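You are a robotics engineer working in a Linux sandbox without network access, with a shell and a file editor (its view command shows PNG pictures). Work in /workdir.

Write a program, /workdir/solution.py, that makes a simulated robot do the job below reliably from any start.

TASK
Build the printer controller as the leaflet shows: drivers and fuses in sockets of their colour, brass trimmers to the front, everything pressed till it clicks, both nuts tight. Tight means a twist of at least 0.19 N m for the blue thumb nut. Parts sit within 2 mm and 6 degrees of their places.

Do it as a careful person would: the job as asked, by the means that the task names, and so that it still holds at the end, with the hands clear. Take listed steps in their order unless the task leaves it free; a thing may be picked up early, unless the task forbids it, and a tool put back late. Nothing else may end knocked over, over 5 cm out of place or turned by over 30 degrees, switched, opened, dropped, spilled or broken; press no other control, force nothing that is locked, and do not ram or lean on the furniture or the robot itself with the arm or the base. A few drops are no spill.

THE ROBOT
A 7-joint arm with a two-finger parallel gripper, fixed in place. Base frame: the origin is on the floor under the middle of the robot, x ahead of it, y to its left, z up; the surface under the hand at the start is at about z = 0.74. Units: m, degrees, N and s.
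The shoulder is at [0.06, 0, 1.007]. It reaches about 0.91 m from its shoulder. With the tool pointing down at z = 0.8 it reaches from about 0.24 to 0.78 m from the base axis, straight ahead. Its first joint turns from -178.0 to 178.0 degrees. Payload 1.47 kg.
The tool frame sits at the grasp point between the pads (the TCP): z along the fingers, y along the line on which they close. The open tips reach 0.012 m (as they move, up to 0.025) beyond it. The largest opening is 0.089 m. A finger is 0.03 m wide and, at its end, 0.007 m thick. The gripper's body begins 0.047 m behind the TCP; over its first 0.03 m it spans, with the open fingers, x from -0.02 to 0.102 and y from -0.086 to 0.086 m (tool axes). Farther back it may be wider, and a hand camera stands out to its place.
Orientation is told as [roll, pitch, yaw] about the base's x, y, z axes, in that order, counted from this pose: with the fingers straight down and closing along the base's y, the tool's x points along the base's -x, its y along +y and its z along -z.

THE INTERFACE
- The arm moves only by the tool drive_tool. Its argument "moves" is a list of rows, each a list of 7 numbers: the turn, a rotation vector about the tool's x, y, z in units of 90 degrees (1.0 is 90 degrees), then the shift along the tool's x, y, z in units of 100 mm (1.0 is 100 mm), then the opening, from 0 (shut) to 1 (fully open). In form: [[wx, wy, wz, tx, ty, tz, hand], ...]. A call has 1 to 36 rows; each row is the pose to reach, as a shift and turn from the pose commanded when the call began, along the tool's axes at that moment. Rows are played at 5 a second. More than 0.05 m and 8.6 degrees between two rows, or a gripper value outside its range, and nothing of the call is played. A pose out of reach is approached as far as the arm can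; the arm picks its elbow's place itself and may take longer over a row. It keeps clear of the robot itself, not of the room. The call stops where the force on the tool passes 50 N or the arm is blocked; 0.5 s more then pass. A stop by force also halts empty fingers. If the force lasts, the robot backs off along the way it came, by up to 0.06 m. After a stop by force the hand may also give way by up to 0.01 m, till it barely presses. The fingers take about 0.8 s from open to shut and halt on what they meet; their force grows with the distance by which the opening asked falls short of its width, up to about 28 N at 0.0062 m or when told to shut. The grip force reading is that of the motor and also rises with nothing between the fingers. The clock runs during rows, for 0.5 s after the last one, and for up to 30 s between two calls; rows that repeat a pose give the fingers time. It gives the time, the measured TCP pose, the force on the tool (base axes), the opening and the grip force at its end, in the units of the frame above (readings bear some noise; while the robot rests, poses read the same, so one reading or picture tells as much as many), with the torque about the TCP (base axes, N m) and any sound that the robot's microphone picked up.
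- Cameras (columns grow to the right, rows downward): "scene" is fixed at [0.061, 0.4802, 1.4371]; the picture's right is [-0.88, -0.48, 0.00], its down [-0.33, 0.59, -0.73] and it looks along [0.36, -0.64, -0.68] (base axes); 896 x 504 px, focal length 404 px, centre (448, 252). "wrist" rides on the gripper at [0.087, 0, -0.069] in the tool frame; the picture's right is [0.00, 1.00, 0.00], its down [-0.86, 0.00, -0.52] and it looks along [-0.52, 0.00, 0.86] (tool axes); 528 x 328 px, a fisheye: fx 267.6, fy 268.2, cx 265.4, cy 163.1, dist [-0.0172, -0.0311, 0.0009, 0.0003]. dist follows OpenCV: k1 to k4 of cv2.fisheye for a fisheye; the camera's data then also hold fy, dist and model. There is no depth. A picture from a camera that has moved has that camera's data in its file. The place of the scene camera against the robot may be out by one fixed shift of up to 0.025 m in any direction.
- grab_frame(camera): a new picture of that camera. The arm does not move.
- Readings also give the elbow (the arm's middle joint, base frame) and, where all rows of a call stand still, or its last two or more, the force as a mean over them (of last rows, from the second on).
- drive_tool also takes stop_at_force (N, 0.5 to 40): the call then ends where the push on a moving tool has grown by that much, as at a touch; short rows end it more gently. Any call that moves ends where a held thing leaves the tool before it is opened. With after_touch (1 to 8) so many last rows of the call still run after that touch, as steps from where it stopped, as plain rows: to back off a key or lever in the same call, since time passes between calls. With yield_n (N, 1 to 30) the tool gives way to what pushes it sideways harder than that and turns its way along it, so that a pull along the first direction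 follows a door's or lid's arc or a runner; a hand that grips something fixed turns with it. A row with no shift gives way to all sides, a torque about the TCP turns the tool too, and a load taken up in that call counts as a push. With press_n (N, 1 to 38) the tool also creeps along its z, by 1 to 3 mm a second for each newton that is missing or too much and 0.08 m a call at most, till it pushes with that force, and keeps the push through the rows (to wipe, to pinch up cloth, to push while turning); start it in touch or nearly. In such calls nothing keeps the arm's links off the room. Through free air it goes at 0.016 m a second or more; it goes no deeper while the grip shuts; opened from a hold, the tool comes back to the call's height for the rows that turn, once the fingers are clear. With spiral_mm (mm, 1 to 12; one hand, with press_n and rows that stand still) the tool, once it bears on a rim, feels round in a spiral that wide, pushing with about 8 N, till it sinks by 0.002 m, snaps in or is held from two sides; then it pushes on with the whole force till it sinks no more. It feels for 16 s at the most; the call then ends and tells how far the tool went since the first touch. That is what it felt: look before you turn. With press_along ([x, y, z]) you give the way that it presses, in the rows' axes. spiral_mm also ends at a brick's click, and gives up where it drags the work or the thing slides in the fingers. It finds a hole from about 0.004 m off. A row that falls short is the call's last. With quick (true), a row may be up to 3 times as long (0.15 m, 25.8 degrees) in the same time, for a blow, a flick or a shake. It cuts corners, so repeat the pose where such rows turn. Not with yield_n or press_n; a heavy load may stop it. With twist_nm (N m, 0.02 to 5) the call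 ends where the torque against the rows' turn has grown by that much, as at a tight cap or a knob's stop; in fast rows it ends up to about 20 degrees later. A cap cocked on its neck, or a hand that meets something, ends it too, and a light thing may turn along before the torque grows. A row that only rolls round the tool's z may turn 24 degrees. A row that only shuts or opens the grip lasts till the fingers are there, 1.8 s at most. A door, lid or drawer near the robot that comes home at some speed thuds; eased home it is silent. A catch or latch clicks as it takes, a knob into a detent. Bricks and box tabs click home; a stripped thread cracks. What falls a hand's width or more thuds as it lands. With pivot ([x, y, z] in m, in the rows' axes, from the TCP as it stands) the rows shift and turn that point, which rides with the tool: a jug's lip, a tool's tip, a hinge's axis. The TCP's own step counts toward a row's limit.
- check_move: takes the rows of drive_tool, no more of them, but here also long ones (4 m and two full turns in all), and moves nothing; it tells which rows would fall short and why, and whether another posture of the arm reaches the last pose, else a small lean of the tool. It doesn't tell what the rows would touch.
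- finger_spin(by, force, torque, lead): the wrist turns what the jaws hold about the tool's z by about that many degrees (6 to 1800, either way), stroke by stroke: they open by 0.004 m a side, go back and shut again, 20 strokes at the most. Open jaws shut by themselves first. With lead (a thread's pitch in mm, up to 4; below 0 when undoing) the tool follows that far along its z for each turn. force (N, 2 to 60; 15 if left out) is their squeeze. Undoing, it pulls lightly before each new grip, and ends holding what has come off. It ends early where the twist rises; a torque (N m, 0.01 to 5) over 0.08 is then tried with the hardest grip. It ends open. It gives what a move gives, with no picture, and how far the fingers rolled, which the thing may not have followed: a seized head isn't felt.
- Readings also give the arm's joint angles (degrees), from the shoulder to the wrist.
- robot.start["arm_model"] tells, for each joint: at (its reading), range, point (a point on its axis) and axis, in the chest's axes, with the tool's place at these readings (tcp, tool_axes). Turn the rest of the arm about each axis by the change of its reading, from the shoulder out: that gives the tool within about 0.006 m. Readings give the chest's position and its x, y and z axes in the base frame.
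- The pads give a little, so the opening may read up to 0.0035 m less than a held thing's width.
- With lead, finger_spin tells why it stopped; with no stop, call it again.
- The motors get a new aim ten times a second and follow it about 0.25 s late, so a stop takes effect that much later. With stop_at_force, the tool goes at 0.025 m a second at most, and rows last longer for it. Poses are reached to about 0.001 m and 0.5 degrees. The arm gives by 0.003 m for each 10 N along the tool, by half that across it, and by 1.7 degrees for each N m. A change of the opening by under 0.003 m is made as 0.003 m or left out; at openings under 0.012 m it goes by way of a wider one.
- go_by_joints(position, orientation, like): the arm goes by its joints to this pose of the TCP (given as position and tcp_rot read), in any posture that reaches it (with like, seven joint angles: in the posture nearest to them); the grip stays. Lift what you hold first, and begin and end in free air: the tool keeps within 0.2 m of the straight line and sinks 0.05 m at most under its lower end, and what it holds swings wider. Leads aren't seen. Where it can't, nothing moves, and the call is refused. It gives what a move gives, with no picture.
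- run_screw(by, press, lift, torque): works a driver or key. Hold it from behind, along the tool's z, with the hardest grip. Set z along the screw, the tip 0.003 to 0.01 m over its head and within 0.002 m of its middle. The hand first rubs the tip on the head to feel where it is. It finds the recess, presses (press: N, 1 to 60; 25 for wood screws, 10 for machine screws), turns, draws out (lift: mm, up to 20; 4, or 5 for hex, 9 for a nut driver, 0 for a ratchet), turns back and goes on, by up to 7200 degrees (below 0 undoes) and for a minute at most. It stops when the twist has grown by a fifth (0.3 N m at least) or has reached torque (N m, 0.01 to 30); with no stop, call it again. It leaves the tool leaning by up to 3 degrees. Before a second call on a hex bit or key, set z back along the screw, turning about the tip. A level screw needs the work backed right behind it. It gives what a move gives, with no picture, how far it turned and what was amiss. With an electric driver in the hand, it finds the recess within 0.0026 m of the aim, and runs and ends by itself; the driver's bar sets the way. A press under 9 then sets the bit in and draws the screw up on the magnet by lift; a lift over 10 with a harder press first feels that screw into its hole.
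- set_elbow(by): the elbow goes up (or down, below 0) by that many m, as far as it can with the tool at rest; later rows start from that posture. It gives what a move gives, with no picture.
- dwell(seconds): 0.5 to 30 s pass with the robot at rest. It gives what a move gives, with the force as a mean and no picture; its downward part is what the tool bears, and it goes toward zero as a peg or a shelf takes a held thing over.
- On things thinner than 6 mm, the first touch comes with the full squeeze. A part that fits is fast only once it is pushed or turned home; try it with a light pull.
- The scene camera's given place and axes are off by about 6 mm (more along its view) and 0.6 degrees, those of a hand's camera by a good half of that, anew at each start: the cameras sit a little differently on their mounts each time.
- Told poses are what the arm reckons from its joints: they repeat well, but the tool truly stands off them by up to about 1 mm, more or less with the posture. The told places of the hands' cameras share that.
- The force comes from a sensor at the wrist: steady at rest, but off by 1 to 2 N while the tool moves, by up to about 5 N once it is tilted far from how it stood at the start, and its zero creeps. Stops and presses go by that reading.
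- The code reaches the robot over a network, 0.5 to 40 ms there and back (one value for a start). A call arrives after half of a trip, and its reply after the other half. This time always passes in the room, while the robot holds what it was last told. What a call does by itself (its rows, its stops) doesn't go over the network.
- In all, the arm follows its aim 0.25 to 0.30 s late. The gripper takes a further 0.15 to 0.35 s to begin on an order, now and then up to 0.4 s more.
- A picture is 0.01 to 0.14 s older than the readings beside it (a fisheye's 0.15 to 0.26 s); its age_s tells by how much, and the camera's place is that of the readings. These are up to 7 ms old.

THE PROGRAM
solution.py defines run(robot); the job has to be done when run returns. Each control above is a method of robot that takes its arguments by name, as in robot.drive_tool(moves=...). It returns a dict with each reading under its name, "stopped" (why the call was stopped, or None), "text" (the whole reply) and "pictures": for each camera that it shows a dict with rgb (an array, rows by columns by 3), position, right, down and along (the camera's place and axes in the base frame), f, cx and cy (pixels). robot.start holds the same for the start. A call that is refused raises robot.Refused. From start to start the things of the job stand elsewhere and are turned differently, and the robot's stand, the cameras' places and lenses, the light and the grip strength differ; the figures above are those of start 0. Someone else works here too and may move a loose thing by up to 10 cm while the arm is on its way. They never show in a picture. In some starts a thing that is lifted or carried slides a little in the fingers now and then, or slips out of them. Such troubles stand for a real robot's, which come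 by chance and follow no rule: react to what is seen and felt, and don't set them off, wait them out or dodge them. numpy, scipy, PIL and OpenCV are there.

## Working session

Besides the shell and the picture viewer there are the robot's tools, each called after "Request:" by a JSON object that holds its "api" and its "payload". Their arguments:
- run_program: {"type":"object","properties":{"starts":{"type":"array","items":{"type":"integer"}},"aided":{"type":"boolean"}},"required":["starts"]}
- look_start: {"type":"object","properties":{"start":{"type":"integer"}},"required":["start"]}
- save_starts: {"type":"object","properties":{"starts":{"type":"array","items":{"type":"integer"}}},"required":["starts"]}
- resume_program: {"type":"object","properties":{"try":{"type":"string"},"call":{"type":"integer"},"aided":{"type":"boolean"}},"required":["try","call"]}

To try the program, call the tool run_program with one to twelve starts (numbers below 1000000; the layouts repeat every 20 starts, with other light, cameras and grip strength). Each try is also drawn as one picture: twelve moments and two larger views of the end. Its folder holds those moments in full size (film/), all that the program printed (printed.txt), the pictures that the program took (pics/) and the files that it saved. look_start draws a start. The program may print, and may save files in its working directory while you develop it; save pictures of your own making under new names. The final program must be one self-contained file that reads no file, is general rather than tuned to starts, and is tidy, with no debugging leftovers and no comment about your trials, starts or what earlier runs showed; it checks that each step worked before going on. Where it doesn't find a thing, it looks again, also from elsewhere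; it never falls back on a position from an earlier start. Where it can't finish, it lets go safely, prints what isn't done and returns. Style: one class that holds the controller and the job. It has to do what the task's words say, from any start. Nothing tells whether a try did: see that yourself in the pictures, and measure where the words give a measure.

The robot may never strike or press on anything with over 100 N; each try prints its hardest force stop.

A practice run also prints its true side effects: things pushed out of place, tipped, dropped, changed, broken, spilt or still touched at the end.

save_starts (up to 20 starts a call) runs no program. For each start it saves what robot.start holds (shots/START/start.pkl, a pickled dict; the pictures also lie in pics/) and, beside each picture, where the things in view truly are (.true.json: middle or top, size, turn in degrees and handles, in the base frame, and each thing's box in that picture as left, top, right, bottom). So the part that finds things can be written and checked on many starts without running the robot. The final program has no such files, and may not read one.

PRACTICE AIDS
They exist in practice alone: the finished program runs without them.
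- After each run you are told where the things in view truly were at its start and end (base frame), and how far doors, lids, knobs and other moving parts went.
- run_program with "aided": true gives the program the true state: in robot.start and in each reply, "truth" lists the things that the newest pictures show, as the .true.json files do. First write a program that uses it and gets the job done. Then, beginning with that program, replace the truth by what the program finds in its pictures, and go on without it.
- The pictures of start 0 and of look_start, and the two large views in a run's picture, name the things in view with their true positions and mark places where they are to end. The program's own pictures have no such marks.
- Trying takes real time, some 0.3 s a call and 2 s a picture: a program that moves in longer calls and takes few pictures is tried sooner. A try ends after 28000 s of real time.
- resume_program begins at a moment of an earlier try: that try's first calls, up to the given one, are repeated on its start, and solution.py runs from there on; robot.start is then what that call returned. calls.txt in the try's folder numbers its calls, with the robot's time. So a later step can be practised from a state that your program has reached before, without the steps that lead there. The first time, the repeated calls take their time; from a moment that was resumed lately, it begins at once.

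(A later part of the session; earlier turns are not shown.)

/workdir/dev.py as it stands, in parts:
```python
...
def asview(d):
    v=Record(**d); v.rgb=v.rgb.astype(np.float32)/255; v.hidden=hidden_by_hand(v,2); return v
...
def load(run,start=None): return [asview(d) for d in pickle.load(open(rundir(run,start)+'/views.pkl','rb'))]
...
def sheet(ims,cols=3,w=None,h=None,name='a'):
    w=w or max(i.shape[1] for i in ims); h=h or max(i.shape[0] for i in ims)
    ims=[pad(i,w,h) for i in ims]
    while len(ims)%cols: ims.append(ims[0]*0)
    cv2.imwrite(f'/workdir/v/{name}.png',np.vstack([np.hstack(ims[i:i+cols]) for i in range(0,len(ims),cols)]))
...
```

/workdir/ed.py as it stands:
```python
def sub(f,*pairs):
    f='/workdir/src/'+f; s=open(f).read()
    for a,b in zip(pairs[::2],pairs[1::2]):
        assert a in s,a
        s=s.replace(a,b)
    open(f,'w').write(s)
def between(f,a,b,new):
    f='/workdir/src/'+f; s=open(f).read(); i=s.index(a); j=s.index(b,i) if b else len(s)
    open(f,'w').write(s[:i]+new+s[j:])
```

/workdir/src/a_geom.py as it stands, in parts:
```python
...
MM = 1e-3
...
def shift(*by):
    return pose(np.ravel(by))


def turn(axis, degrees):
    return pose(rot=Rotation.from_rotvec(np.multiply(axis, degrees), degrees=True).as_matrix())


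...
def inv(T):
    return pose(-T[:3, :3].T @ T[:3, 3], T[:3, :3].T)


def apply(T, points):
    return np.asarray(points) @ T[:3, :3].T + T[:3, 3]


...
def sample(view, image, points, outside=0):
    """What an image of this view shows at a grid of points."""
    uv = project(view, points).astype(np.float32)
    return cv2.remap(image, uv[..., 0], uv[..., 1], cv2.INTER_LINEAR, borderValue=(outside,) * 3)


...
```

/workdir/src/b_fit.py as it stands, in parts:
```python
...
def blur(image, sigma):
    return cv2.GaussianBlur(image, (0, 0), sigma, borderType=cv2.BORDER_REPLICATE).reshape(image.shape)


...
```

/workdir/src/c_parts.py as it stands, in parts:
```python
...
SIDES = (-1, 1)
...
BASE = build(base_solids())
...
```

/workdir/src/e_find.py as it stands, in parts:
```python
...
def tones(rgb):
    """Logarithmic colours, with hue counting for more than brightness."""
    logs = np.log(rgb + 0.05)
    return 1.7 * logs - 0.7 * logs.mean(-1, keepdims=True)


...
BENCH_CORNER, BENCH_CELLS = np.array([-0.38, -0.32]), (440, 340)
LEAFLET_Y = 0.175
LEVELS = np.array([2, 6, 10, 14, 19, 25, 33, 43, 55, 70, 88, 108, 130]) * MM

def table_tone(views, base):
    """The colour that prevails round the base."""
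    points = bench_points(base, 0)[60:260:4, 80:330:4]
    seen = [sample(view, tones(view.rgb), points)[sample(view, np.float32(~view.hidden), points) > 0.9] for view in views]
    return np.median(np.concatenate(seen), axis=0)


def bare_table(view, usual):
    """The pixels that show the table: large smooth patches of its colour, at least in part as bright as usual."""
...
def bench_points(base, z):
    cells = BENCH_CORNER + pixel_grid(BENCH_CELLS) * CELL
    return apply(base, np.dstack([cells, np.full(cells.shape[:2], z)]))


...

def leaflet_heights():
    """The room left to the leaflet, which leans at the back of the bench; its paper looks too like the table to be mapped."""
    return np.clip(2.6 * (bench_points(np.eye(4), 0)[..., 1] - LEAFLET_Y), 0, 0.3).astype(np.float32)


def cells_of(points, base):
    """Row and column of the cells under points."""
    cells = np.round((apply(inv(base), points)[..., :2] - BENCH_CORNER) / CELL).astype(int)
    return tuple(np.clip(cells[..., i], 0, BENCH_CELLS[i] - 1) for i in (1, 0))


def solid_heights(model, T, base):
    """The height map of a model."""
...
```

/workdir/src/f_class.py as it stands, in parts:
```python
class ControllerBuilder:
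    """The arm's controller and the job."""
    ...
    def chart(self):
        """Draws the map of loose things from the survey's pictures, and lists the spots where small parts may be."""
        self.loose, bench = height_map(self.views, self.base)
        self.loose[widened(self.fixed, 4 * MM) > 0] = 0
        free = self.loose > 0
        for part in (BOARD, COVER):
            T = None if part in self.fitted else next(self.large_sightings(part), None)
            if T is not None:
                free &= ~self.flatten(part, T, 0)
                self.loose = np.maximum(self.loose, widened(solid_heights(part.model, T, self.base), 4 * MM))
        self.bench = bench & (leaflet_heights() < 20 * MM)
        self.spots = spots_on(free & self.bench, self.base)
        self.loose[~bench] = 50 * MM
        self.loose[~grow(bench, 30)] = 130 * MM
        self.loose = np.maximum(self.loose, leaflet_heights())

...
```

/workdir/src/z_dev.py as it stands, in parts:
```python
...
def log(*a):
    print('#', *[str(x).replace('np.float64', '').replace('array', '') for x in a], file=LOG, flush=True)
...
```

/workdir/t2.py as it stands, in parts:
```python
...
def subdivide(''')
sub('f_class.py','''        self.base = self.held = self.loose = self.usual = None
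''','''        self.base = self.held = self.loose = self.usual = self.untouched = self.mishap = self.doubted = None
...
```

View /workdir/v/a.png

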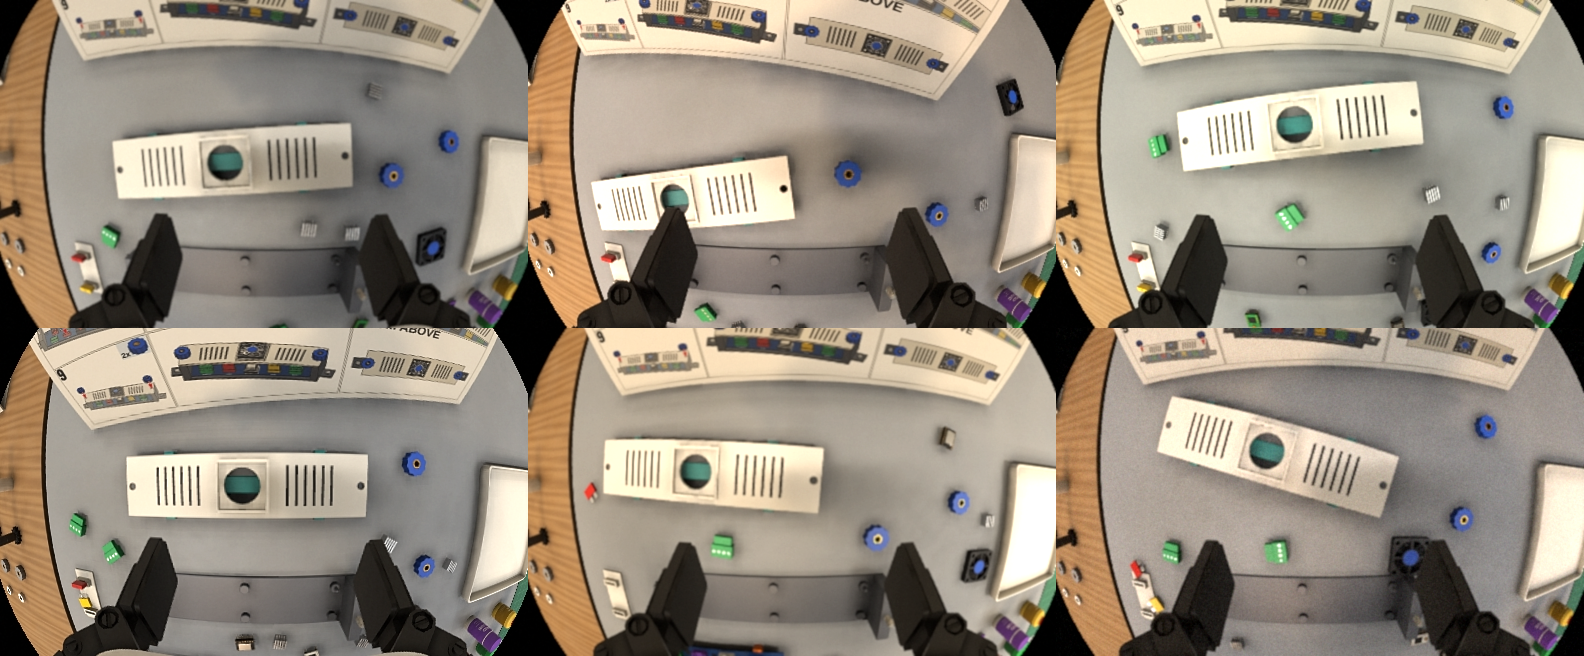

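```bash
cd /workdir && cat > t.py <<'E'
from dev import *
from scipy.optimize import minimize
out=pickle.load(open('/tmp/leaf.pkl','rb'))
def outline(w,m):
    foot=[(x,m,0) for x in np.linspace(-w/2+0.01,w/2-0.01,24)]
    return np.array(foot+[(s*(w/2-m),h,0) for s in SIDES for h in np.linspace(0.01,0.06,6)])
ims=[]
for st in list(out)[:19]:
    run,base,S=out[st]; V=[asview(v) for v in S[:5]]
    G=[np.where(v.hidden,np.nan,blur(tones(v.rgb)[...,0],1)).astype(np.float32) for v in V]
    def frames(P,lean=20,z=0): return np.array([base@shift(x,y,z)@turn(Z,a)@turn(X,90-lean) for x,y,a in P])
    def score(F,w,m=0.004):
        pts=[np.einsum('nij,kj->nki',F[:,:3,:3],outline(w,s*m))+F[:,None,:3,3] for s in (1,-1)]
        return sum(np.nansum(np.clip(sample(v,g,pts[0],np.nan)-sample(v,g,pts[1],np.nan),-0.3,0.3),axis=1) for v,g in zip(V,G))
    t=time.time()
    P=list(itertools.product(np.arange(-0.04,0.13,0.01),np.arange(0.17,0.28,0.005),range(-16,17,2)))
    F=frames(P); sc=score(F,0.42,0.006); p=P[sc.argmax()]; t=time.time()-t
    r=minimize(lambda q:-score(frames([(q[0]/1e3,q[1]/1e3,q[2])],q[4],q[5]/1e3),q[3]/1e3,0.002)[0],[p[0]*1e3,p[1]*1e3,p[2],420,20,0],method='Nelder-Mead',options=dict(initial_simplex=np.array([p[0]*1e3,p[1]*1e3,p[2],420,20,0])+np.r_[np.zeros((1,6)),np.diag([5,4,1,12,5,4])],maxfev=500))
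    print(st,np.round(p,3),round(sc.max(),1),np.round(r.x,1),round(-r.fun,1),round(t,1))
E
python3 t.py 2>&1 | grep -v Warn
```

```text
118 [ 0.02  0.23 -2.  ] 40.3 [ 20.4 228.1  -2.  421.7  25.6  -0.5] 39.2 0.3
117 [ -0.04   0.21 -10.  ] 38.1 [-39.6 216.4 -10.2 420.2  25.6   1.7] 37.6 0.3
116 [ 0.02  0.23 -2.  ] 37.8 [ 25.3 224.2  -1.  421.4  25.2  -1.2] 39.6 0.3
114 [0.04 0.2  6.  ] 34.7 [ 36.7 201.    4.9 420.   27.4   3.5] 40.6 0.3
113 [0.04 0.22 0.  ] 39.6 [ 39.5 220.5  -0.6 422.3  26.9   0.6] 38.9 0.3
111 [0.03 0.24 0.  ] 38.1 [ 27.8 236.8  -0.7 421.8  26.5   1.2] 38.4 0.3
110 [ 0.04  0.2  -4.  ] 36.3 [ 44.2 193.4  -3.  421.7  28.2   2. ] 40.0 0.3
109 [-0.02  0.2  -2.  ] 39.7 [-19.6 193.1  -2.3 419.1  33.8   8.2] 36.1 0.3
107 [  0.06   0.22 -12.  ] 38.4 [ 62.5 219.  -11.6 420.8  30.3   4.3] 37.5 0.3
106 [  0.02   0.2  -10.  ] 31.0 [ 19.6 199.6  -9.  419.8  34.3   9.4] 38.5 0.3
104 [ -0.04   0.21 -10.  ] 36.9 [-38.8 208.2  -9.1 421.6  25.2  -1.1] 37.2 0.3
102 [0.05 0.23 2.  ] 38.7 [ 54.  222.6   2.8 420.5  29.4   4.8] 37.1 0.3
72 [0.07 0.21 2.  ] 36.7 [ 70.4 206.4   0.8 419.9  30.2   4.7] 40.1 0.3
68 [0.06 0.18 2.  ] 39.8 [ 61.7 178.5   1.5 420.2  30.6   4.8] 39.7 0.3
65 [0.05 0.22 6.  ] 36.5 [ 47.9 215.5   5.8 418.1  28.9   4.9] 39.0 0.3
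61 [0.04 0.2  8.  ] 38.7 [ 42.6 203.5   7.3 419.8  33.4   8.7] 38.5 0.3
55 [ 0.05  0.23 -8.  ] 36.4 [ 47.6 227.4  -7.4 420.9  26.4   0.5] 37.0 0.3
43 [ 0.02  0.21 -6.  ] 39.8 [ 16.3 216.4  -6.2 420.1  26.1   1. ] 39.7 0.3
40 [0.09 0.2  2.  ] 34.3 [ 87.5 206.1   3.  410.1  26.    0.6] 36.3 0.3
```

```bash
cd /workdir && cat > e1.py <<'E'
from ed import *
between('e_find.py','def leaflet_heights','def cells_of(','''def leaflet_heights(views, base):
    """The height map of the leaflet that leans at the back. Its paper passes for table, so it is found by its outline."""
    def outline(inset):
        foot = [(x, inset, 0) for x in np.linspace(-0.2, 0.2, 24)]
        sides = [(s * (LEAFLET_WIDTH / 2 - inset), up, 0) for s in SIDES for up in np.linspace(0.01, 0.06, 6)]
        return apply(turn(X, LEAFLET_SLOPE), foot + sides)

    grid = itertools.product(np.arange(-0.1, 0.15, 0.01), np.arange(0.15, 0.29, 0.005), range(-18, 19, 2))
    poses = [base @ shift(x, y, 0) @ turn(Z, yaw) for x, y, yaw in grid]
    edges = [np.array([apply(T, points) for T in poses]) for points in (outline(5 * MM), outline(-5 * MM))]
    contrast = 0
    for view in views:
        light = np.where(view.hidden, np.float32(np.nan), blur(tones(view.rgb)[..., 0], 1))
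        inside, outside = (sample(view, light, points, np.nan) for points in edges)
        contrast += np.nansum(np.clip(inside - outside, -0.3, 0.3), axis=1)
    x, y, _ = np.float32(apply(inv(poses[contrast.argmax()]), bench_points(base, 0))).transpose(2, 0, 1)
    rise = np.clip((y + 5 * MM) * np.tan(np.radians(LEAFLET_SLOPE)), 0, 0.28)
    return np.float32(rise * (np.abs(x) < LEAFLET_WIDTH / 2 + 8 * MM))


''')
sub('e_find.py','LEAFLET_Y = 0.175\n','LEAFLET_WIDTH, LEAFLET_SLOPE = 0.42, 65\n')
sub('f_class.py','''        self.bench = bench & (leaflet_heights() < 20 * MM)
''','''        card = leaflet_heights(self.views[:5], self.base)
        self.bench = bench & (card == 0)
''','np.maximum(self.loose, leaflet_heights())','np.maximum(self.loose, card)')
E
python3 e1.py; cat > t.py <<'E'
from dev import *
out=pickle.load(open('/tmp/leaf.pkl','rb'))
ims=[]
for st in (106,109,117,107,68,40):
    run,base,S=out[st]; b=ControllerBuilder.__new__(ControllerBuilder); b.base=base; b.table=0.74; b.views=[asview(v) for v in S]; b.fitted=[]
    b.fixed=solid_heights(BASE,base,base); b.usual=table_tone(b.views,base)
    for v in b.views: v.bare=bare_table(v,b.usual)
    t=time.time(); b.chart(); print(time.time()-t,b.loose.dtype)
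    im=cv2.applyColorMap(np.uint8(np.clip(np.sqrt(b.loose/0.2)*255,0,255)),cv2.COLORMAP_TURBO)
    for s in b.spots:
        r,c=cells_of(s.at,b.base); cv2.circle(im,(int(c),int(r)),1,(255,255,255),-1)
    ims.append(cv2.resize(im[::-1][0:300,40:380],None,fx=1.4,fy=1.4,interpolation=cv2.INTER_NEAREST))
sheet(ims,cols=3)
E
python3 t.py 2>&1 | grep -v Warn; ./nt 036 107 12 200 | grep -v "^in hand\|truth in hand" | head -44; grep -B6 -A3 "passed its limit" runs/036_start107/log.txt | cut -c1-220
```

```text
3.5450050830841064 float32
3.417489767074585 float32
3.425440788269043 float32
3.321195602416992 float32
3.472475290298462 float32
3.419133424758911 float32
==== checkpoint 12 call 886 real 1223 sim 389
ranked yellow fuse 1.07 [230.0 524.9]
inspect yellow fuse [229.5 523.2 744.7 91.0 11.4 123.2] 0.63 0.92 True
 truth [0.5 -0.4 0.4] 123.0 87
grip yellow fuse [-0.4 24.7 9.5 -90.0 0.0 -180.0] cost 2260 1160 w 19.0 gap 24.0 share 0.39 skew 0 -14 
hover [229.4 523.0 744.7 91.0 11.4 123.9] 0.59 'off' [-0.1 -0.2]
short -0.3
TROUBLE yellow fuse the grip missed it
ranked yellow fuse 1.22 [230.0 524.9]
inspect yellow fuse [220.6 518.0 742.1 88.7 -2.2 126.2] 0.81 0.93 True
 truth [0.6 -0.6 0.5] 127.0 90
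grip yellow fuse [8.0 23.6 9.5 -90.0 0.0 -180.0] cost 4094 2994 w 19.0 gap 29.0 share 0.54 skew 0 -14 
in the way? yellow fuse 1.22 [-233.8 -38.9 9.4 111.8 0.0 164.8]
inspect yellow fuse [221.0 517.9 742.4 88.7 -2.3 126.8] 0.84 0.81 True
 truth [0.4 -0.5 0.5] 127.0 90
grip yellow fuse [8.0 23.6 9.5 -90.0 0.0 -180.0] cost 3340 2640 w 19.0 gap 29.0 share 0.54 skew 0 -14 
hover [220.7 517.6 742.5 90.0 -0.0 126.9] 0.66 'off' [-0.3 -0.2]
short 0.3
put down [445.9 241.0 742.5 90.0 -0.0 -135.0] cost -1030 touch -0.2
in the way? yellow fuse 0.97 [-219.2 -18.1 9.3 44.8 -90.0 0.0]
inspect yellow fuse [237.3 493.4 740.7 72.3 -0.0 135.3] 0.32 0.17 False
 truth NOT FOUND [193.6 -281.4 -6.3] -135.0 90
in the way? yellow fuse 1.22 [-233.8 -38.9 9.4 111.8 0.0 164.8]
inspect yellow fuse [212.3 553.6 762.8 174.5 1.0 45.8] 0.54 0.18 True
 truth NOT FOUND [201.3 -281.3 -2.8] -135.0 90
in the way? yellow fuse 0.97 [-219.2 -18.1 9.3 44.8 -90.0 0.0]
inspect yellow fuse [243.4 504.0 759.8 -177.9 4.4 133.6] 0.46 0.12 False
 truth NOT FOUND [193.6 -281.4 -6.3] -135.0 90
grip yellow fuse [8.0 23.6 9.5 -90.0 0.0 -180.0] cost 4094 2994 w 19.0 gap 29.0 share 0.54 skew 0 -14 
hover [221.8 515.8 742.5 90.0 -0.0 131.7] 0.41 'off' [1.1 -2.1]
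short 0.3
TROUBLE yellow fuse the grip missed it
ranked yellow fuse 1.35 [445.9 241.0]
travel failed False
TROUBLE yellow fuse the hand met something on its way
ranked yellow fuse 1.22 [230.0 524.9]
inspect yellow fuse [213.4 554.3 763.1 175.0 1.2 45.8] 0.57 0.18 True
 truth NOT FOUND [201.3 -281.3 -2.8] -135.0 90
ranked yellow fuse 1.15 [445.9 241.0]
inspect yellow fuse [446.4 241.1 741.8 88.2 0.3 -135.0] 0.88 0.95 True
 truth [-0.7 0.2 0.6] -135.0 90
grip yellow fuse [-0.0 23.7 26.9 -180.0 30.0 90.0] cost 0 0 w 18.8 gap 28.8 share 0 skew 0 0 slanted direct
hover [446.0 240.9 742.4 90.0 0.0 -135.2] 0.89 'off' [-0.5 -0.3]
slant touch -0.38519139926301627
# short 0.3
1002 set_gap<take 3 224.0 528.3 766.6 [0.0, 0.0, 131.8] F [0.2, 0.5, 0.1] g 0.0 q7 97
# TROUBLE yellow fuse the grip missed it
1004 set_gap<recover 3 224.0 528.3 766.6 [0.0, 0.0, 131.8] F [0.2, 0.5, 0.1] g 0.0 q7 97
1005 follow<lift 4 223.8 527.8 795.9 [0.0, 0.0, 131.8] F [0.1, 0.4, -0.3] g 0.0 q7 99
# ranked yellow fuse 1.35 [445.9, 241.0]
1008 follow<travel 11 302.7 442.3 810.7 [0.7, -4.4, 137.3] F [-0.7, 1.9, -0.7] g 88.8 q7 79 stopped in row 8: the force on the tool passed its limit at 59 N (the readings are from after the stop); the commanded pose is n
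# travel failed False
# TROUBLE yellow fuse the hand met something on its way
1010 set_gap<recover 3 302.2 443.0 810.6 [0.7, -4.2, 136.4] F [-1.0, 2.9, -0.7] g 88.8 q7 80
```

View /workdir/v/a.png

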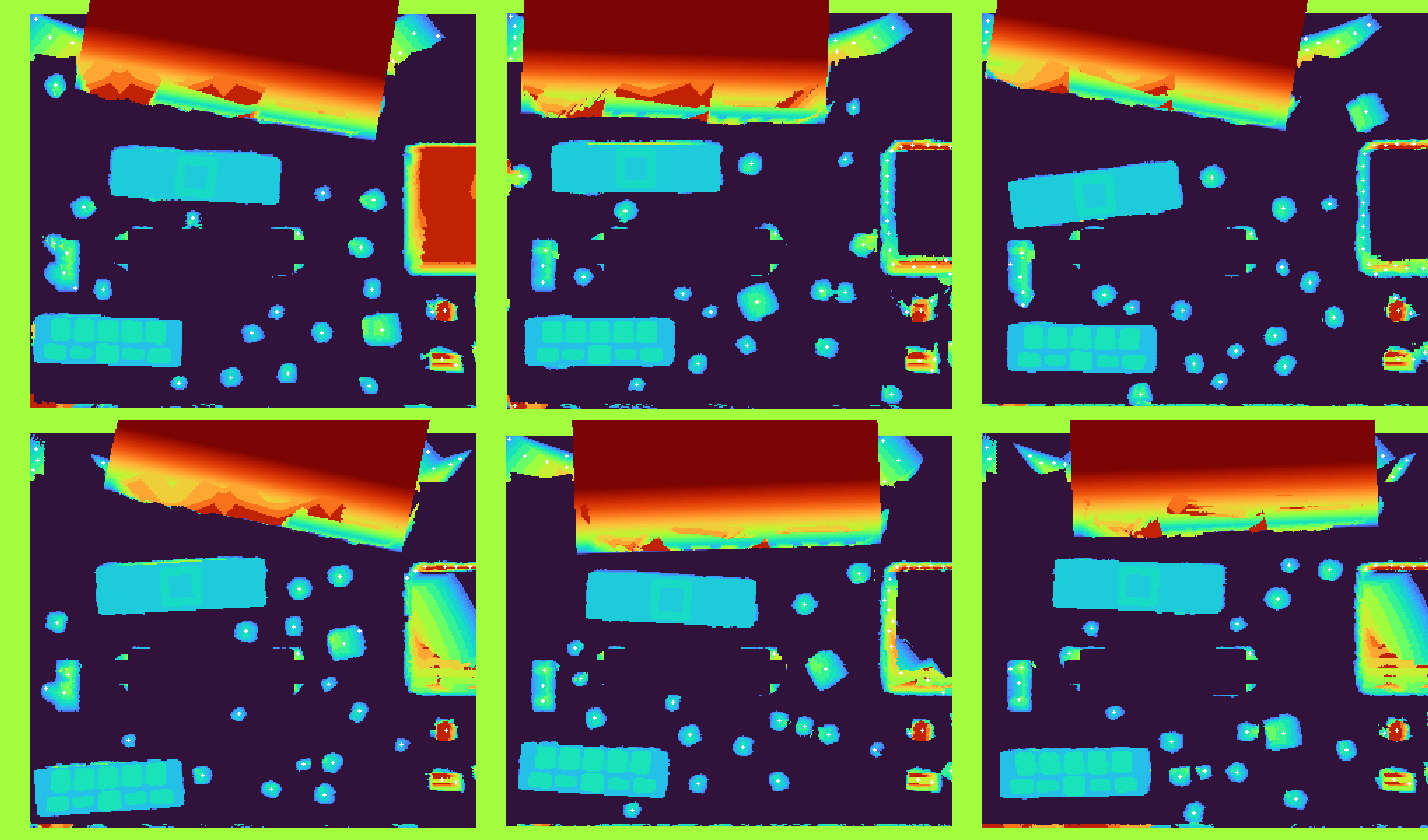

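```bash
cd /workdir && f(){ ./nt 036 $1 $2 170 | grep -v "^in hand\|truth in hand\|^offered\|^pushed13" | awk -v n=$3 '/checkpoint/{c++} c<=n' | head -${4:-60}; }; f 102 13 1 50; f 117 5 1 40; f 117 17 1 40
```

```text
==== checkpoint 13 call 992 real 1260 sim 455
ranked radio module 0.93 [485.9 -121.3]
inspect radio module [486.8 -121.2 739.9 2.1 -0.3 44.2] 0.81 0.82 True
grip radio module [0.0 -0.0 30.9 180.0 0.0 0.0] cost 777 777 w 20.3 gap 30.3 share 0.39 skew 0 -15 direct
hover [486.9 -121.2 740.0 0.0 0.0 44.2] 0.93 'off' [-0.2 0.2]
short -0.1
touched [-0.4 0.3 6. ] seat yaw in tool 0
spiralled [-8.6 -4.3 1.1]
pressed [-8.4 -4.4 0.9] False
TROUBLE radio module nothing was felt at its place
stray radio module [2. -80. 7.] 0.99
inspect radio module [344.7 73.4 753.4 179.2 0.8 142.4] 0.78 0.92 True
 truth [0.4 -0.4 0.5] -127.0 180
 truth stray [[2.4 -77.9 7. ] -37 180] found [2. -78.3 6.5]
grip radio module [-0.0 0.0 -13.2 -0.0 0.0 180.0] cost 400 0 w 20.3 gap 30.3 share 1.0 skew 0 -15 
hover [344.5 73.8 752.9 180.0 0.0 142.7] 0.77 'off' [-0.1 0.3]
short -0.2
put down [530.1 -77.6 752.8 180.0 0.0 -90.0] cost -766 touch 0.2
inspect radio module [529.4 -77.4 753.6 -179.0 1.0 89.3] 0.81 0.9 True
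grip radio module [19.3 -0.0 -13.4 0.0 60.0 -180.0] cost 0 0 w 20.3 gap 30.3 share 0 skew 0 0 slanted 
hover [529.6 -77.7 752.9 -180.0 0.0 89.6] 0.83 'off' [0.2 0. ]
slant touch -0.8929861874243361
short 0.2
put down [350.7 103.6 747.6 90.7 -89.9 -15.7] cost 7700 touch 2.1
inspect radio module [350.1 103.6 747.2 -0.4 -88.1 75.0] 0.84 0.71 True
 truth [0.5 0.4 0.4] 165.0 90
grip radio module [18.6 0.0 26.9 -180.0 30.0 0.0] cost 0 0 w 20.3 gap 30.3 share 0 skew 0 0 slanted 
hover [349.7 103.8 747.6 85.9 -90.0 -11.6] 0.84 'off' [-0.5 0. ]
slant touch -0.9188303695648026
short 0.1
put down [351.6 -166.6 740.0 -0.2 0.0 30.0] cost -230 touch 3.1
inspect radio module [354.0 -165.9 739.7 -1.4 -1.0 32.0] 0.84 0.84 True
grip radio module [0.0 0.0 30.9 180.0 0.0 0.0] cost 777 777 w 20.3 gap 30.3 share 0.39 skew 0 -15 direct
hover [353.6 -165.3 740.0 -0.0 0.0 31.8] 0.84 'off' [-0.1 0.4]
short 1.0
touched [-0.4 -0.1 7.3] seat yaw in tool 0
spiralled [-1.2 -0.7 1.3]
pressed [-1.4 -1.1 -0.3] True
==== checkpoint 5 call 365 real 557 sim 190
ranked blue driver 0.87 [394.5 183.3]
inspect blue driver [394.0 184.5 740.3 -1.0 0.0 -80.1] 0.81 0.87 True
grip blue driver [-0.0 0.0 30.9 180.0 0.0 90.0] cost 777 777 w 15.2 gap 25.2 share 0.39 skew 0 -20 direct
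hover [394.3 183.5 740.0 -0.0 -0.0 -79.5] 0.06 'off' [0.1 -1. ]
TROUBLE blue driver it is no longer where it was
ranked blue driver 0.87 [394.5 183.3]
inspect blue driver [424.9 204.1 740.0 -0.1 0.2 1.2] 0.04 0.04 False
 truth NOT FOUND [-72.5 31.7 0.1] -81.0 0
ranked blue driver 0.67 [394.5 183.3]
ranked blue driver 0.67 [394.5 183.3]
ranked blue driver 0.99 [343.4 213.6]
inspect blue driver [321.5 214.6 740.7 -0.6 -0.8 -81.4] 0.74 0.87 True
grip blue driver [-2.3 -0.0 30.0 180.0 24.0 180.0] cost 1611 1211 w 20.3 gap 25.3 share 0.49 skew 0 -15 
hover [322.5 214.3 740.0 -0.0 0.0 -80.9] 0.3 'off' [0.9 -0.4]
TROUBLE blue driver it is no longer where it was
ranked blue driver 0.99 [343.4 213.6]
inspect blue driver [321.4 214.4 740.8 -0.9 -0.7 -81.3] 0.76 0.85 True
grip blue driver [-2.3 -0.0 30.0 180.0 -24.0 0.0] cost 1656 1256 w 20.3 gap 25.3 share 0.49 skew 0 -15 
hover [321.8 215.4 740.0 -0.0 -0.0 -82.0] 0.62 'off' [0.5 0.6]
short -0.2
put down [340.2 341.8 740.0 -0.0 -0.0 45.0] cost -1057 touch -0.3
inspect blue driver [339.9 342.6 740.6 -0.1 0.4 44.5] 0.76 0.82 True
grip blue driver [0.0 -0.0 30.9 180.0 0.0 90.0] cost 777 777 w 15.2 gap 25.2 share 0.39 skew 0 -20 direct
hover [340.2 342.5 740.0 -0.0 0.0 44.7] 0.75 'off' [0.3 -0.1]
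short -0.2
touched [-0.1 -0. 0.9] seat yaw in tool 90
pressed [-0.5 -0.3 -0.4] True
==== checkpoint 17 call 1505 real 2280 sim 706
ranked fan 1.0 [731.2 356.7]
inspect fan [731.0 356.4 739.3 -0.3 1.6 -22.5] 0.77 0.86 True
grip fan [-8.9 -8.9 27.0 180.0 -48.0 45.0] cost 40924 40524 w 53.7 gap 58.7 share 0.18 skew 45 -3 
in the way? heat sink 0.53 [321.0 169.4 0.0 0.0 0.0 165.1]
in the way? heat sink 0.62 [293.4 162.9 0.0 0.0 0.0 45.1]
inspect heat sink [726.8 354.2 743.7 15.9 -72.4 -168.0] 0.38 0.51 False
 truth NOT FOUND [-262.5 56.6 27.2] -45.0 0
in the way? heat sink 0.53 [321.0 169.4 0.0 0.0 0.0 165.1]
in the way? heat sink 0.62 [293.4 162.9 0.0 0.0 0.0 45.1]
inspect heat sink [730.5 356.7 750.4 -174.9 -11.1 -3.7] 0.43 0.55 False
 truth NOT FOUND [-262.5 56.6 27.2] -45.0 0
shoves 0
grip fan [-8.9 -8.9 27.0 180.0 -48.0 45.0] cost 40924 40524 w 53.7 gap 58.7 share 0.18 skew 45 -3 
hover [731.0 357.2 740.0 -0.0 0.0 -22.5] 0.57 'off' [0.1 0.7]
short -0.4
TROUBLE fan the grip missed it
ranked fan 1.15 [731.2 356.7]
inspect fan [760.1 368.0 739.4 -0.2 2.0 -23.1] 0.82 0.87 True
grip fan [-0.0 -22.0 28.2 -180.0 -48.0 90.0] cost 136812 136412 w 40.0 gap 45.0 share 0.16 skew 0 -30 
in the way? fan 1.15 [289.4 197.5 0.0 0.0 0.0 105.1]
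inspect fan [760.2 368.1 739.6 2.1 0.2 66.9] 0.79 0.87 True
grip fan [-22.0 0.0 28.2 180.0 -48.0 0.0] cost 138798 138798 w 40.0 gap 45.0 share 0.16 skew 0 -30 
hover [760.9 368.6 740.0 0.0 0.0 66.6] 0.66 'off' [0.7 0.6]
short 0.2
put down [333.1 343.3 740.1 0.0 0.0 105.0] cost -1006 touch 3.2
in the way? fan 1.15 [289.4 197.5 0.0 0.0 0.0 105.1]
inspect fan [715.3 320.2 759.1 -137.5 -88.2 -169.4] 0.19 0.27 True
 truth NOT FOUND [-397.2 -12.7 0. ] 15.0 0
grip fan [-0.0 -22.0 28.2 -180.0 -48.0 90.0] cost 131725 131325 w 40.0 gap 45.0 share 0.16 skew 0 -30 
TROUBLE fan there is no room to grip it
ranked fan 1.35 [333.1 343.3]
inspect fan [333.1 343.6 739.8 -0.3 -0.2 14.3] 0.69 0.83 True
grip fan [0.0 -4.0 29.2 180.0 0.0 90.0] cost 881 881 w 40.0 gap 50.0 share 0.37 skew 0 -30 direct
hover [333.3 343.5 740.0 0.0 -0.0 14.6] 0.72 'off' [0.2 -0.1]
short 0.6
touched [0.5 0.1 1.1] seat yaw in tool 90
pressed [0.6 0.6 -0.4] True
```

```bash
cd /workdir && cat stats.py; python3 - <<'E'
import glob,re
for f in sorted(glob.glob('runs/03[56]_start*/log.txt')):
    L=[re.sub(r'[(),]','',l.strip()) for l in open(f) if l.startswith('#') and not l.startswith('# mend')]
    name=''
    for i,l in enumerate(L):
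        if l.startswith('# grip'): name=l[7:].split(' [')[0]
        if l.startswith('# touched') and 'sink' not in name:
            seq=[l]
            for m in L[i+1:i+14]:
                if m.split()[1] in ('offered','pushed13','spiralled','pecked','pressed','tips','pushed','TROUBLE'): seq.append(m)
                else: break
            s=' '.join(x[2:] for x in seq)
            if 'spiral' in s or 'False' in s or 'TROUBLE' in s or s.count('pecked')>1:
                print(f[5:17],name,re.sub(r' +',' ',s).replace('seat yaw in tool','y').replace('[ ','[')[:330])
E
```

```text
import re,glob,sys
rows={}
for f in sorted(sum((glob.glob(f'runs/{r}_start*/log.txt') for r in sys.argv[1:]),[])):
    name=None; cur=[]
    for l in open(f):
        if l.startswith('# grip'): name=l.split('[')[0][7:].strip().split()[-1]
        m=re.match(r'# (touched|offered|spiralled|pressed) \[(.*?)\]',l)
        if m:
            z=float(m[2].split()[2])
            if m[1]=='touched': cur=[z]; rows.setdefault(name,[]).append(cur)
            elif m[1]=='spiralled': cur.append('S%.1f(%s,%s)'%(z,*m[2].split()[:2]))
            elif m[1]=='pressed': cur.append('P%.1f%s'%(z,'' if 'True' in l else '!'))
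            else: cur.append(z)
for n,r in rows.items():
    sp=[x for x in r if any(str(y).startswith('S') for y in x)]
    f=lambda xs:' | '.join(' '.join(map(str,x)) for x in xs)
    print(n,len(r),'spirals',len(sp)); 
    print('   plain:',f([x for x in r if x not in sp][:6]))
    if n!='fuse': print('   spiral:',f(sp[:14]))
035_start89/ green driver touched [0.1 -0.2 1.2] y 180 offered [0. 0.1 1.1] pressed [-0.2 0.1 -0. ] False tips touch [-0.1 0.4 0.3] pushed [0.7 0.8 -1.5] True
035_start89/ purple driver touched [-0.2 0.4 1.4] y 90 offered [-0.2 0.4 1.2] pressed [-0.2 0.9 -0.3] False tips touch [0.2 0.6 0.4] pushed [0.7 0.9 -1.3] True
035_start90/ red driver touched [-0.1 0.1 0.8] y 0 offered [-0.2 0.2 0.7] pressed [-0.2 0.3 -0.1] False tips touch [0.1 0.3 0.2] pushed [0.2 1. -1.6] True
035_start90/ green driver touched [-0.5 -0. 0.8] y 180 offered [-0.5 0.2 0.7] pressed [-0.8 0.3 -0.5] False tips touch [-0.1 0.6 0.4] pushed [0.2 1. -1.4] True
035_start90/ purple driver touched [-0. 0.5 1.2] y 0 offered [-0. 0.5 1.1] pressed [-0.2 0.5 0.1] False tips touch [0.1 0.4 0.4] pushed [0.5 0.8 -1.6] True
035_start90/ white driver touched [-0.1 0.3 1.2] y 180 offered [-0.2 0.4 1.1] pressed [-0.4 0.6 0.6] False tips touch [-0.3 0.6 0.3] pushed [0.4 1.1 -1.5] True
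035_start90/ blue driver touched [-0.6 0.2 1.2] y 180 offered [-0.7 0.3 1. ] pressed [-0.9 0.4 -0.5] False tips touch [0.3 0.8 0.5] pushed [1. 0.9 -1.7] True
035_start90/ red fuse touched [0.3 -0.3 5.5] y 90 offered [0.3 -0.2 4.7] pecked [0. 1.2 3.8] 0.9 pecked [-0.7 -1.3 4.5] 0.2 pecked [0.2 1.8 4.6] 0.2 pecked [-2.7 1.6 4. ] 0.2 pecked [0.6 -0.4 0.6] 2.3 pressed [-0.5 -0.4 -3.2] True
035_start90/ terminal block touched [0.2 -0.1 7.1] y 0 offered [0.2 -0.1 7. ] pushed13 [0.2 -0.1 7. ] spiralled [-1.3 1.3 -0. ] pressed [-1.3 1.3 -0. ] True
035_start90/ cover touched [0.4 0.5 -0.3] y 0 offered [0.4 -0. -0.4] pressed [0.4 -0. -0.4] False
035_start90/ fan touched [0. -0.1 -0.3] y 90 offered [0. 0.8 -0.6] pressed [0. 1.1 -0.8] False tips touch [0. 0.2 -0.7] pushed [1.5 2.1 -0.7] False TROUBLE fan it did not click
035_start90/ fan touched [-1. 0. -0.2] y 90 offered [-1.1 1. -0.4] pressed [-1.2 1.1 -0.8] False tips touch [-0.1 -0.1 -0.7] pushed [1.1 2.4 -0.7] False TROUBLE fan it did not click
035_start90/ fan touched [0.4 0.1 -0.3] y 0 offered [1. 0.2 -0.4] pressed [1.6 0.3 -0.5] False tips touch [0.5 0.1 -0.5] pushed [1.2 2.3 -0.8] False TROUBLE fan it did not click
035_start90/ fan touched [0.8 0.3 -0.2] y 0 offered [1. 0.4 -0.4] pressed [1.2 0.5 -0.7] False tips touch [-0.2 0. -0.6] pushed [0.6 2. -0.9] False TROUBLE fan it did not click
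035_start90/ fan touched [-0.3 -0.3 -0. ] y 0 offered [0.2 -0.1 -0.3] pressed [1.7 0.4 -0.9] False tips touch [0.2 -0.2 -0.4] pushed [0.8 2.5 -0.7] False TROUBLE fan it did not click
035_start90/ fan touched [-0.4 0. -0.4] y 90 offered [-0.6 0.5 -0.5] pressed [-0.9 1.1 -0.9] False tips touch [-0.4 0.6 -0.5] pushed [0.5 1.8 -0.8] False TROUBLE fan it did not click
035_start90/ fan touched [0. 0.2 0.1] y 90 offered [-0.2 1.3 -0.4] pressed [-0.5 1.6 -0.9] False tips touch [0.3 -0.1 -0.7] pushed [1.5 1.9 -0.8] False TROUBLE fan it did not click
035_start94/ red driver touched [-0.1 0.3 1.2] y 0 offered [-0.2 0.6 1. ] pressed [-0.4 0.8 0.1] False tips touch [1. 0.1 0.5] pushed [1.8 0.4 -1.7] True
035_start94/ purple driver touched [-0.1 0.3 1.3] y 0 offered [-0.2 0.5 1.1] pressed [-0.1 0.6 -0.3] False tips touch [-0.1 0. 0.4] pushed [0.4 0.2 -1.3] True
035_start94/ white driver touched [-0.1 -0. 1.3] y -180 offered [0. 0.3 1.2] pressed [-0.1 0.2 0.3] False tips touch [0.1 0.3 0.3] pushed [0.7 0.3 -1.3] True
035_start94/ radio module touched [0.2 -0. 6.1] y 0 offered [0.3 -0. 4.9] pushed13 [0.1 0.1 3.4] spiralled [0.1 0.4 0.3] pressed [0.1 0.4 0.3] True
036_start102 red driver touched [-0.1 -0. 1.6] y -180 offered [-0.1 -0. 1.4] pressed [-0.3 0.2 0.5] False tips touch [0.3 0.3 0.2] pushed [0.3 0.3 -1.4] True
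036_start102 blue driver touched [-0.5 0.3 1. ] y 0 offered [-0.5 0.8 0.9] pressed [-0.4 1.1 -0.1] False tips touch [0.1 -0.5 0.2] pushed [0.7 -0.3 -1.4] True
036_start102 red fuse touched [0.1 -0. 4.8] y 0 offered [0. 0.1 4.2] pecked [0.4 0. 3.7] 0.5 pecked [0.4 -0.7 3.5] 0.3 pecked [0.2 0.6 3.6] 0.3 pecked [-0. 0. 3.8] 0.1 pecked [1.1 -0.2 1.7] 2.1 pressed [-0.9 0.1 -2.3] True
036_start102 radio module touched [-0.4 0.3 6. ] y 0 offered [-0.5 0.3 4.7] pushed13 [-0.4 0.1 3.7] spiralled [-8.6 -4.3 1.1] pressed [-8.4 -4.4 0.9] False TROUBLE radio module nothing was felt at its place
036_start102 radio module touched [-0.4 -0.1 7.3] y 0 offered [-0.2 0.7 4.5] pushed13 [-0.4 0.3 3.6] spiralled [-1.2 -0.7 1.3] pressed [-1.4 -1.1 -0.3] True
036_start102 cover touched [0.4 -0.1 0.4] y 0 offered [0.6 -0.6 0.5] pressed [0.6 -0.6 0.5] False
036_start104 purple driver touched [-0. 0. 1.1] y 180 offered [-0. 0.3 1. ] pressed [-0. 0.5 -0.2] False tips touch [0.4 0.7 0.2] pushed [1.5 1.3 -1.8] True
036_start104 white driver touched [-0.4 0.2 1.1] y 0 offered [-0.4 0.5 0.9] pressed [-0.4 0.5 0.3] False tips touch [0.1 0.9 0.2] pushed [1.1 1.6 -1.6] True
036_start104 red fuse touched [-0. -0.4 5.1] y 90 offered [0. -0.3 4.7] pecked [0.1 0.3 3.7] 1.0 pecked [0.1 -1.5 4.1] 0.2 pecked [0. 2.2 4.9] 0.2 pecked [-0.9 0.7 4.7] 0.3 pecked [1. 0.8 2.2] 1.7 pressed [-0.3 -1.4 -1.8] True
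036_start104 radio module touched [0. 0.7 5.7] y 0 offered [0.2 0.3 5. ] pushed13 [0.2 0.1 3.7] spiralled [-1.4 -0.6 -0.2] pressed [-1.4 -0.6 -0.2] True
036_start106 red driver touched [-0.2 0.5 1.3] y -180 offered [-0.2 0.5 1. ] pressed [-0.2 0.5 0.8] False tips touch [-0.1 0.3 0.7] pushed [-0.2 1. -1.2] True
036_start106 green driver touched [-0.4 0.3 1.5] y -180 offered [-0.5 0.4 1.4] pressed [-1. 0.7 -0.2] False tips touch [-0. -0.6 0.3] pushed [0.9 0.2 -1. ] True
036_start106 purple driver touched [-0. 0.1 1.4] y -180 offered [-0. 0.2 1.3] pressed [-0.2 0.5 1.2] False tips touch [-0. -0.2 0.6] pushed [0.4 0.6 -1.1] True
036_start106 yellow fuse touched [-0.2 -0.3 7.1] y 90 offered [-0.2 -1. 6.8] pecked [-0.3 2.5 6.2] 0.6 pecked [-0.6 1.2 3.1] 2.3 pressed [0.8 -4. -5.4] False tips touch [0.5 0.1 2.6] pushed [9.8 9.7 -2.1] False TROUBLE yellow fuse it did not click
036_start107 purple driver touched [0. 0.2 1.1] y -180 offered [0. 0.4 1. ] pressed [0.1 0.6 0.6] False tips touch [0.1 0.3 0.7] pushed [0.8 0.7 -0.9] True
036_start107 white driver touched [-0.1 0.2 3.8] y 90 offered [-0.1 0.2 3.7] pushed13 [-0.1 0.2 3.6] TROUBLE white driver it slipped out of the fingers
036_start107 yellow fuse touched [0.2 -0.3 5.7] y 90 offered [0.2 -1. 5.6] pecked [-0.3 1.3 5.5] 0.1 pecked [0.1 -1.1 2.1] 2.5 pressed [0.2 0.5 -1.2] True
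036_start107 cover touched [0. -0. 0.5] y 0 offered [-0. -0.3 0.2] pressed [-0. -0.3 0.2] False
036_start109 red driver touched [0. 0.7 1.6] y 0 offered [0.1 0.9 1.5] pressed [-0.1 1.2 0.6] False tips touch [0.5 0.1 0.6] pushed [1.1 0.6 -1.2] True
036_start109 green driver touched [-0.1 0.4 1.6] y 180 offered [0. 0.6 1.4] pressed [-0.1 0.7 0.3] False tips touch [-0.2 -0. 0.4] pushed [0.4 0.7 -1.1] True
036_start109 white driver touched [0.2 0.3 1.2] y 180 offered [0.3 0.4 1.1] pressed [0.3 0.2 0.5] False tips touch [0.7 0.3 0.5] pushed [1. 0.4 -1.2] True
036_start109 blue driver touched [-0.4 -0.4 3.7] y 0 offered [-0.2 -0.3 1.3] pressed [-0.1 -0.3 -0. ] False tips touch [-0. 0.4 0.7] pushed [0.2 0.9 -1.1] True
036_start110 red driver touched [-0.3 0.2 1. ] y 0 offered [-0.3 0.3 0.9] pressed [-0.4 0.2 0.1] False tips touch [0.1 0.1 0.3] pushed [0.1 0.4 -1.5] True
036_start110 green driver touched [0.3 0.5 1.5] y 0 offered [0.3 0.5 1.3] pressed [-0.1 0.5 -0.1] False tips touch [-0.5 0.3 0.1] pushed [-0.1 0.9 -1.5] True
036_start110 red fuse touched [0.3 0.2 4.6] y 0 offered [0.2 0.1 4.1] pecked [0. -0.3 3.7] 0.4 pecked [-0.1 -0.5 3.4] 0.6 pecked [-0.3 2.9 4.7] 0.0 pecked [-2. 1.6 4.6] 0.1 pecked [0.3 -0.1 1.6] 2.0 pressed [-0.4 0.3 -2.1] True
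036_start110 radio module touched [-0.8 -0.2 7.2] y 0 offered [-0.8 0.7 5.1] pushed13 [-0.8 0.7 4.9] spiralled [-4.1 -1.3 0.6] pressed [-3.3 -0.7 -0.8] True
036_start110 terminal block touched [-0.1 -0.8 7.4] y 0 offered [-0.1 -0.8 7.3] pushed13 [-0.2 -0.7 7.2] spiralled [-0.8 1.2 1.1] pressed [-0.7 0.8 -0.1] True
036_start110 cover touched [-0.1 0.4 0.3] y 0 offered [0.1 -0.5 0.1] pressed [0.1 -0.5 0.1] False
036_start111 cover touched [0.3 -0.2 0.1] y 0 offered [0.6 0.8 0.3] pressed [0.6 0.8 0.3] False
036_start113 red driver touched [-0.3 -0.4 4.2] y 0 offered [-0.2 0.3 1.2] pressed [-0.1 0.7 0.6] False tips touch [0.9 0. 0.6] pushed [1.3 0.2 -0.9] True
036_start113 green driver touched [-0.3 -0.2 1.4] y 0 offered [-0.5 0.4 1.1] pressed [-0.5 0.6 0.9] False tips touch [-0.2 -0.3 0.9] pushed [0.5 0. -0.9] True
036_start113 purple driver touched [-0. 0.1 1.1] y 0 offered [-0. 0.3 1. ] pressed [0.2 0.4 0.2] False tips touch [0.3 -0.2 0.9] pushed [0.8 -0.4 -0.9] True
036_start113 white driver touched [0.2 -0.2 1. ] y 180 offered [0.1 -0. 0.8] pressed [-0. -0.1 0.1] False tips touch [0.3 0.1 0.8] pushed [0.4 0.1 -1. ] True
036_start113 blue driver touched [0.2 0.1 1.3] y 0 offered [0.3 0.2 1.2] pressed [0.4 0.7 0.5] False tips touch [0.2 -0.2 0.8] pushed [0.6 0.1 -1. ] True
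036_start113 yellow fuse touched [-0.2 -0.4 5. ] y 90 offered [-0.6 -0.3 3.7] pecked [0.4 0.4 2.2] 1.5 pecked [-0.2 -1.2 1.7] 1.8 pressed [0.2 0.9 -2.1] True
036_start113 cover touched [0. 0.1 0. ] y 0 offered [-0.1 0.5 -0.1] pressed [-0.1 0.5 -0.1] False
036_start114 purple driver touched [-0.2 -0.4 0.8] y 90 offered [-0.2 -0.1 0.6] pressed [-0.1 -0.1 0.4] False tips touch [-0.4 -0. 0.5] pushed [0.2 -0.1 -1.4] True
036_start114 white driver touched [-0.2 0.1 5.1] y 90 offered [-0.2 0.5 5. ] pushed13 [-0.2 0.6 4.9] spiralled [-0.8 -0.6 0.4] pressed [-0.8 -0.6 0.4] True
036_start114 terminal block touched [-0.3 -0.5 6.6] y 0 offered [-0.3 -0.5 6.3] pushed13 [-0.4 -0.5 6.3] spiralled [-0.5 1.4 0.7] pressed [-0.8 1. -0.6] True
036_start114 cover touched [-0.1 -0.1 4.3] y 0 offered [0.1 -0.3 1. ] pressed [0.1 -0.3 1. ] False
036_start116 red driver touched [0.2 -0.3 1.5] y 180 offered [0.1 0.2 1.3] pressed [-0.1 0.3 -0.2] False tips touch [0.7 0.1 0.3] pushed [1.4 0.2 -1.3] True
036_start116 green driver touched [0.2 0.2 1.3] y 0 offered [0.2 0.2 1.2] pressed [-0.2 0.4 -0.1] False tips touch [-0.1 -0.3 0.5] pushed [0.5 -0.5 -1.2] True
036_start116 white driver touched [-0.1 0. 1.5] y -180 offered [-0.1 0.2 1.3] pressed [0.1 0.6 0.5] False tips touch [0.4 0.1 0.4] pushed [1. 0. -1.2] True
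036_start116 cover touched [0.4 -0.1 0.3] y 0 offered [0.4 -0.5 0.3] pressed [0.4 -0.5 0.3] False
036_start117 green driver touched [0.5 0.3 3.3] y 180 offered [0.4 0.6 0.5] pressed [0.2 0.5 -0.6] False tips touch [0.5 0.2 -0.2] pushed [0.9 0.3 -1.9] True
036_start117 red fuse touched [-0. 0.1 4.4] y 0 offered [0.1 -0.1 3.9] pecked [0.1 0.3 3.5] 0.4 pecked [0.1 -0.3 1.6] 1.8 pressed [-0.1 0.1 -2.2] True
036_start117 terminal block touched [-0. -0.4 7. ] y 0 offered [-0.1 -0.5 6.9] pushed13 [-0.2 -0.6 6.7] spiralled [-0.3 1.6 1.4] pressed [-0.4 1.4 -0.2] True
036_start117 cover touched [0.4 -0.3 0.5] y 0 offered [0.3 -0.4 0.6] pressed [0.3 -0.4 0.6] False
036_start118 green driver touched [0.1 -0.3 1.3] y 180 offered [0.1 -0. 1.1] pressed [0. 0.4 0.2] False tips touch [0.5 -0. 0.2] pushed [1.1 -0. -1.4] True
036_start118 purple driver touched [0.4 -0.1 1.2] y 180 offered [0.4 0.2 1. ] pressed [0.5 0.6 0. ] False tips touch [0.5 0.6 0.3] pushed [0.8 0.6 -1.6] True
036_start118 blue driver touched [-0.2 0.6 1.2] y 0 offered [-0.2 0.6 1.1] pressed [0. 0.5 0.1] False tips touch [0.2 -0. 0.5] pushed [1. -0.3 -1.3] True
036_start118 cover touched [0.2 0.6 0.6] y 0 offered [0.3 1.1 0.4] pressed [0.3 1.1 0.4] False
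```

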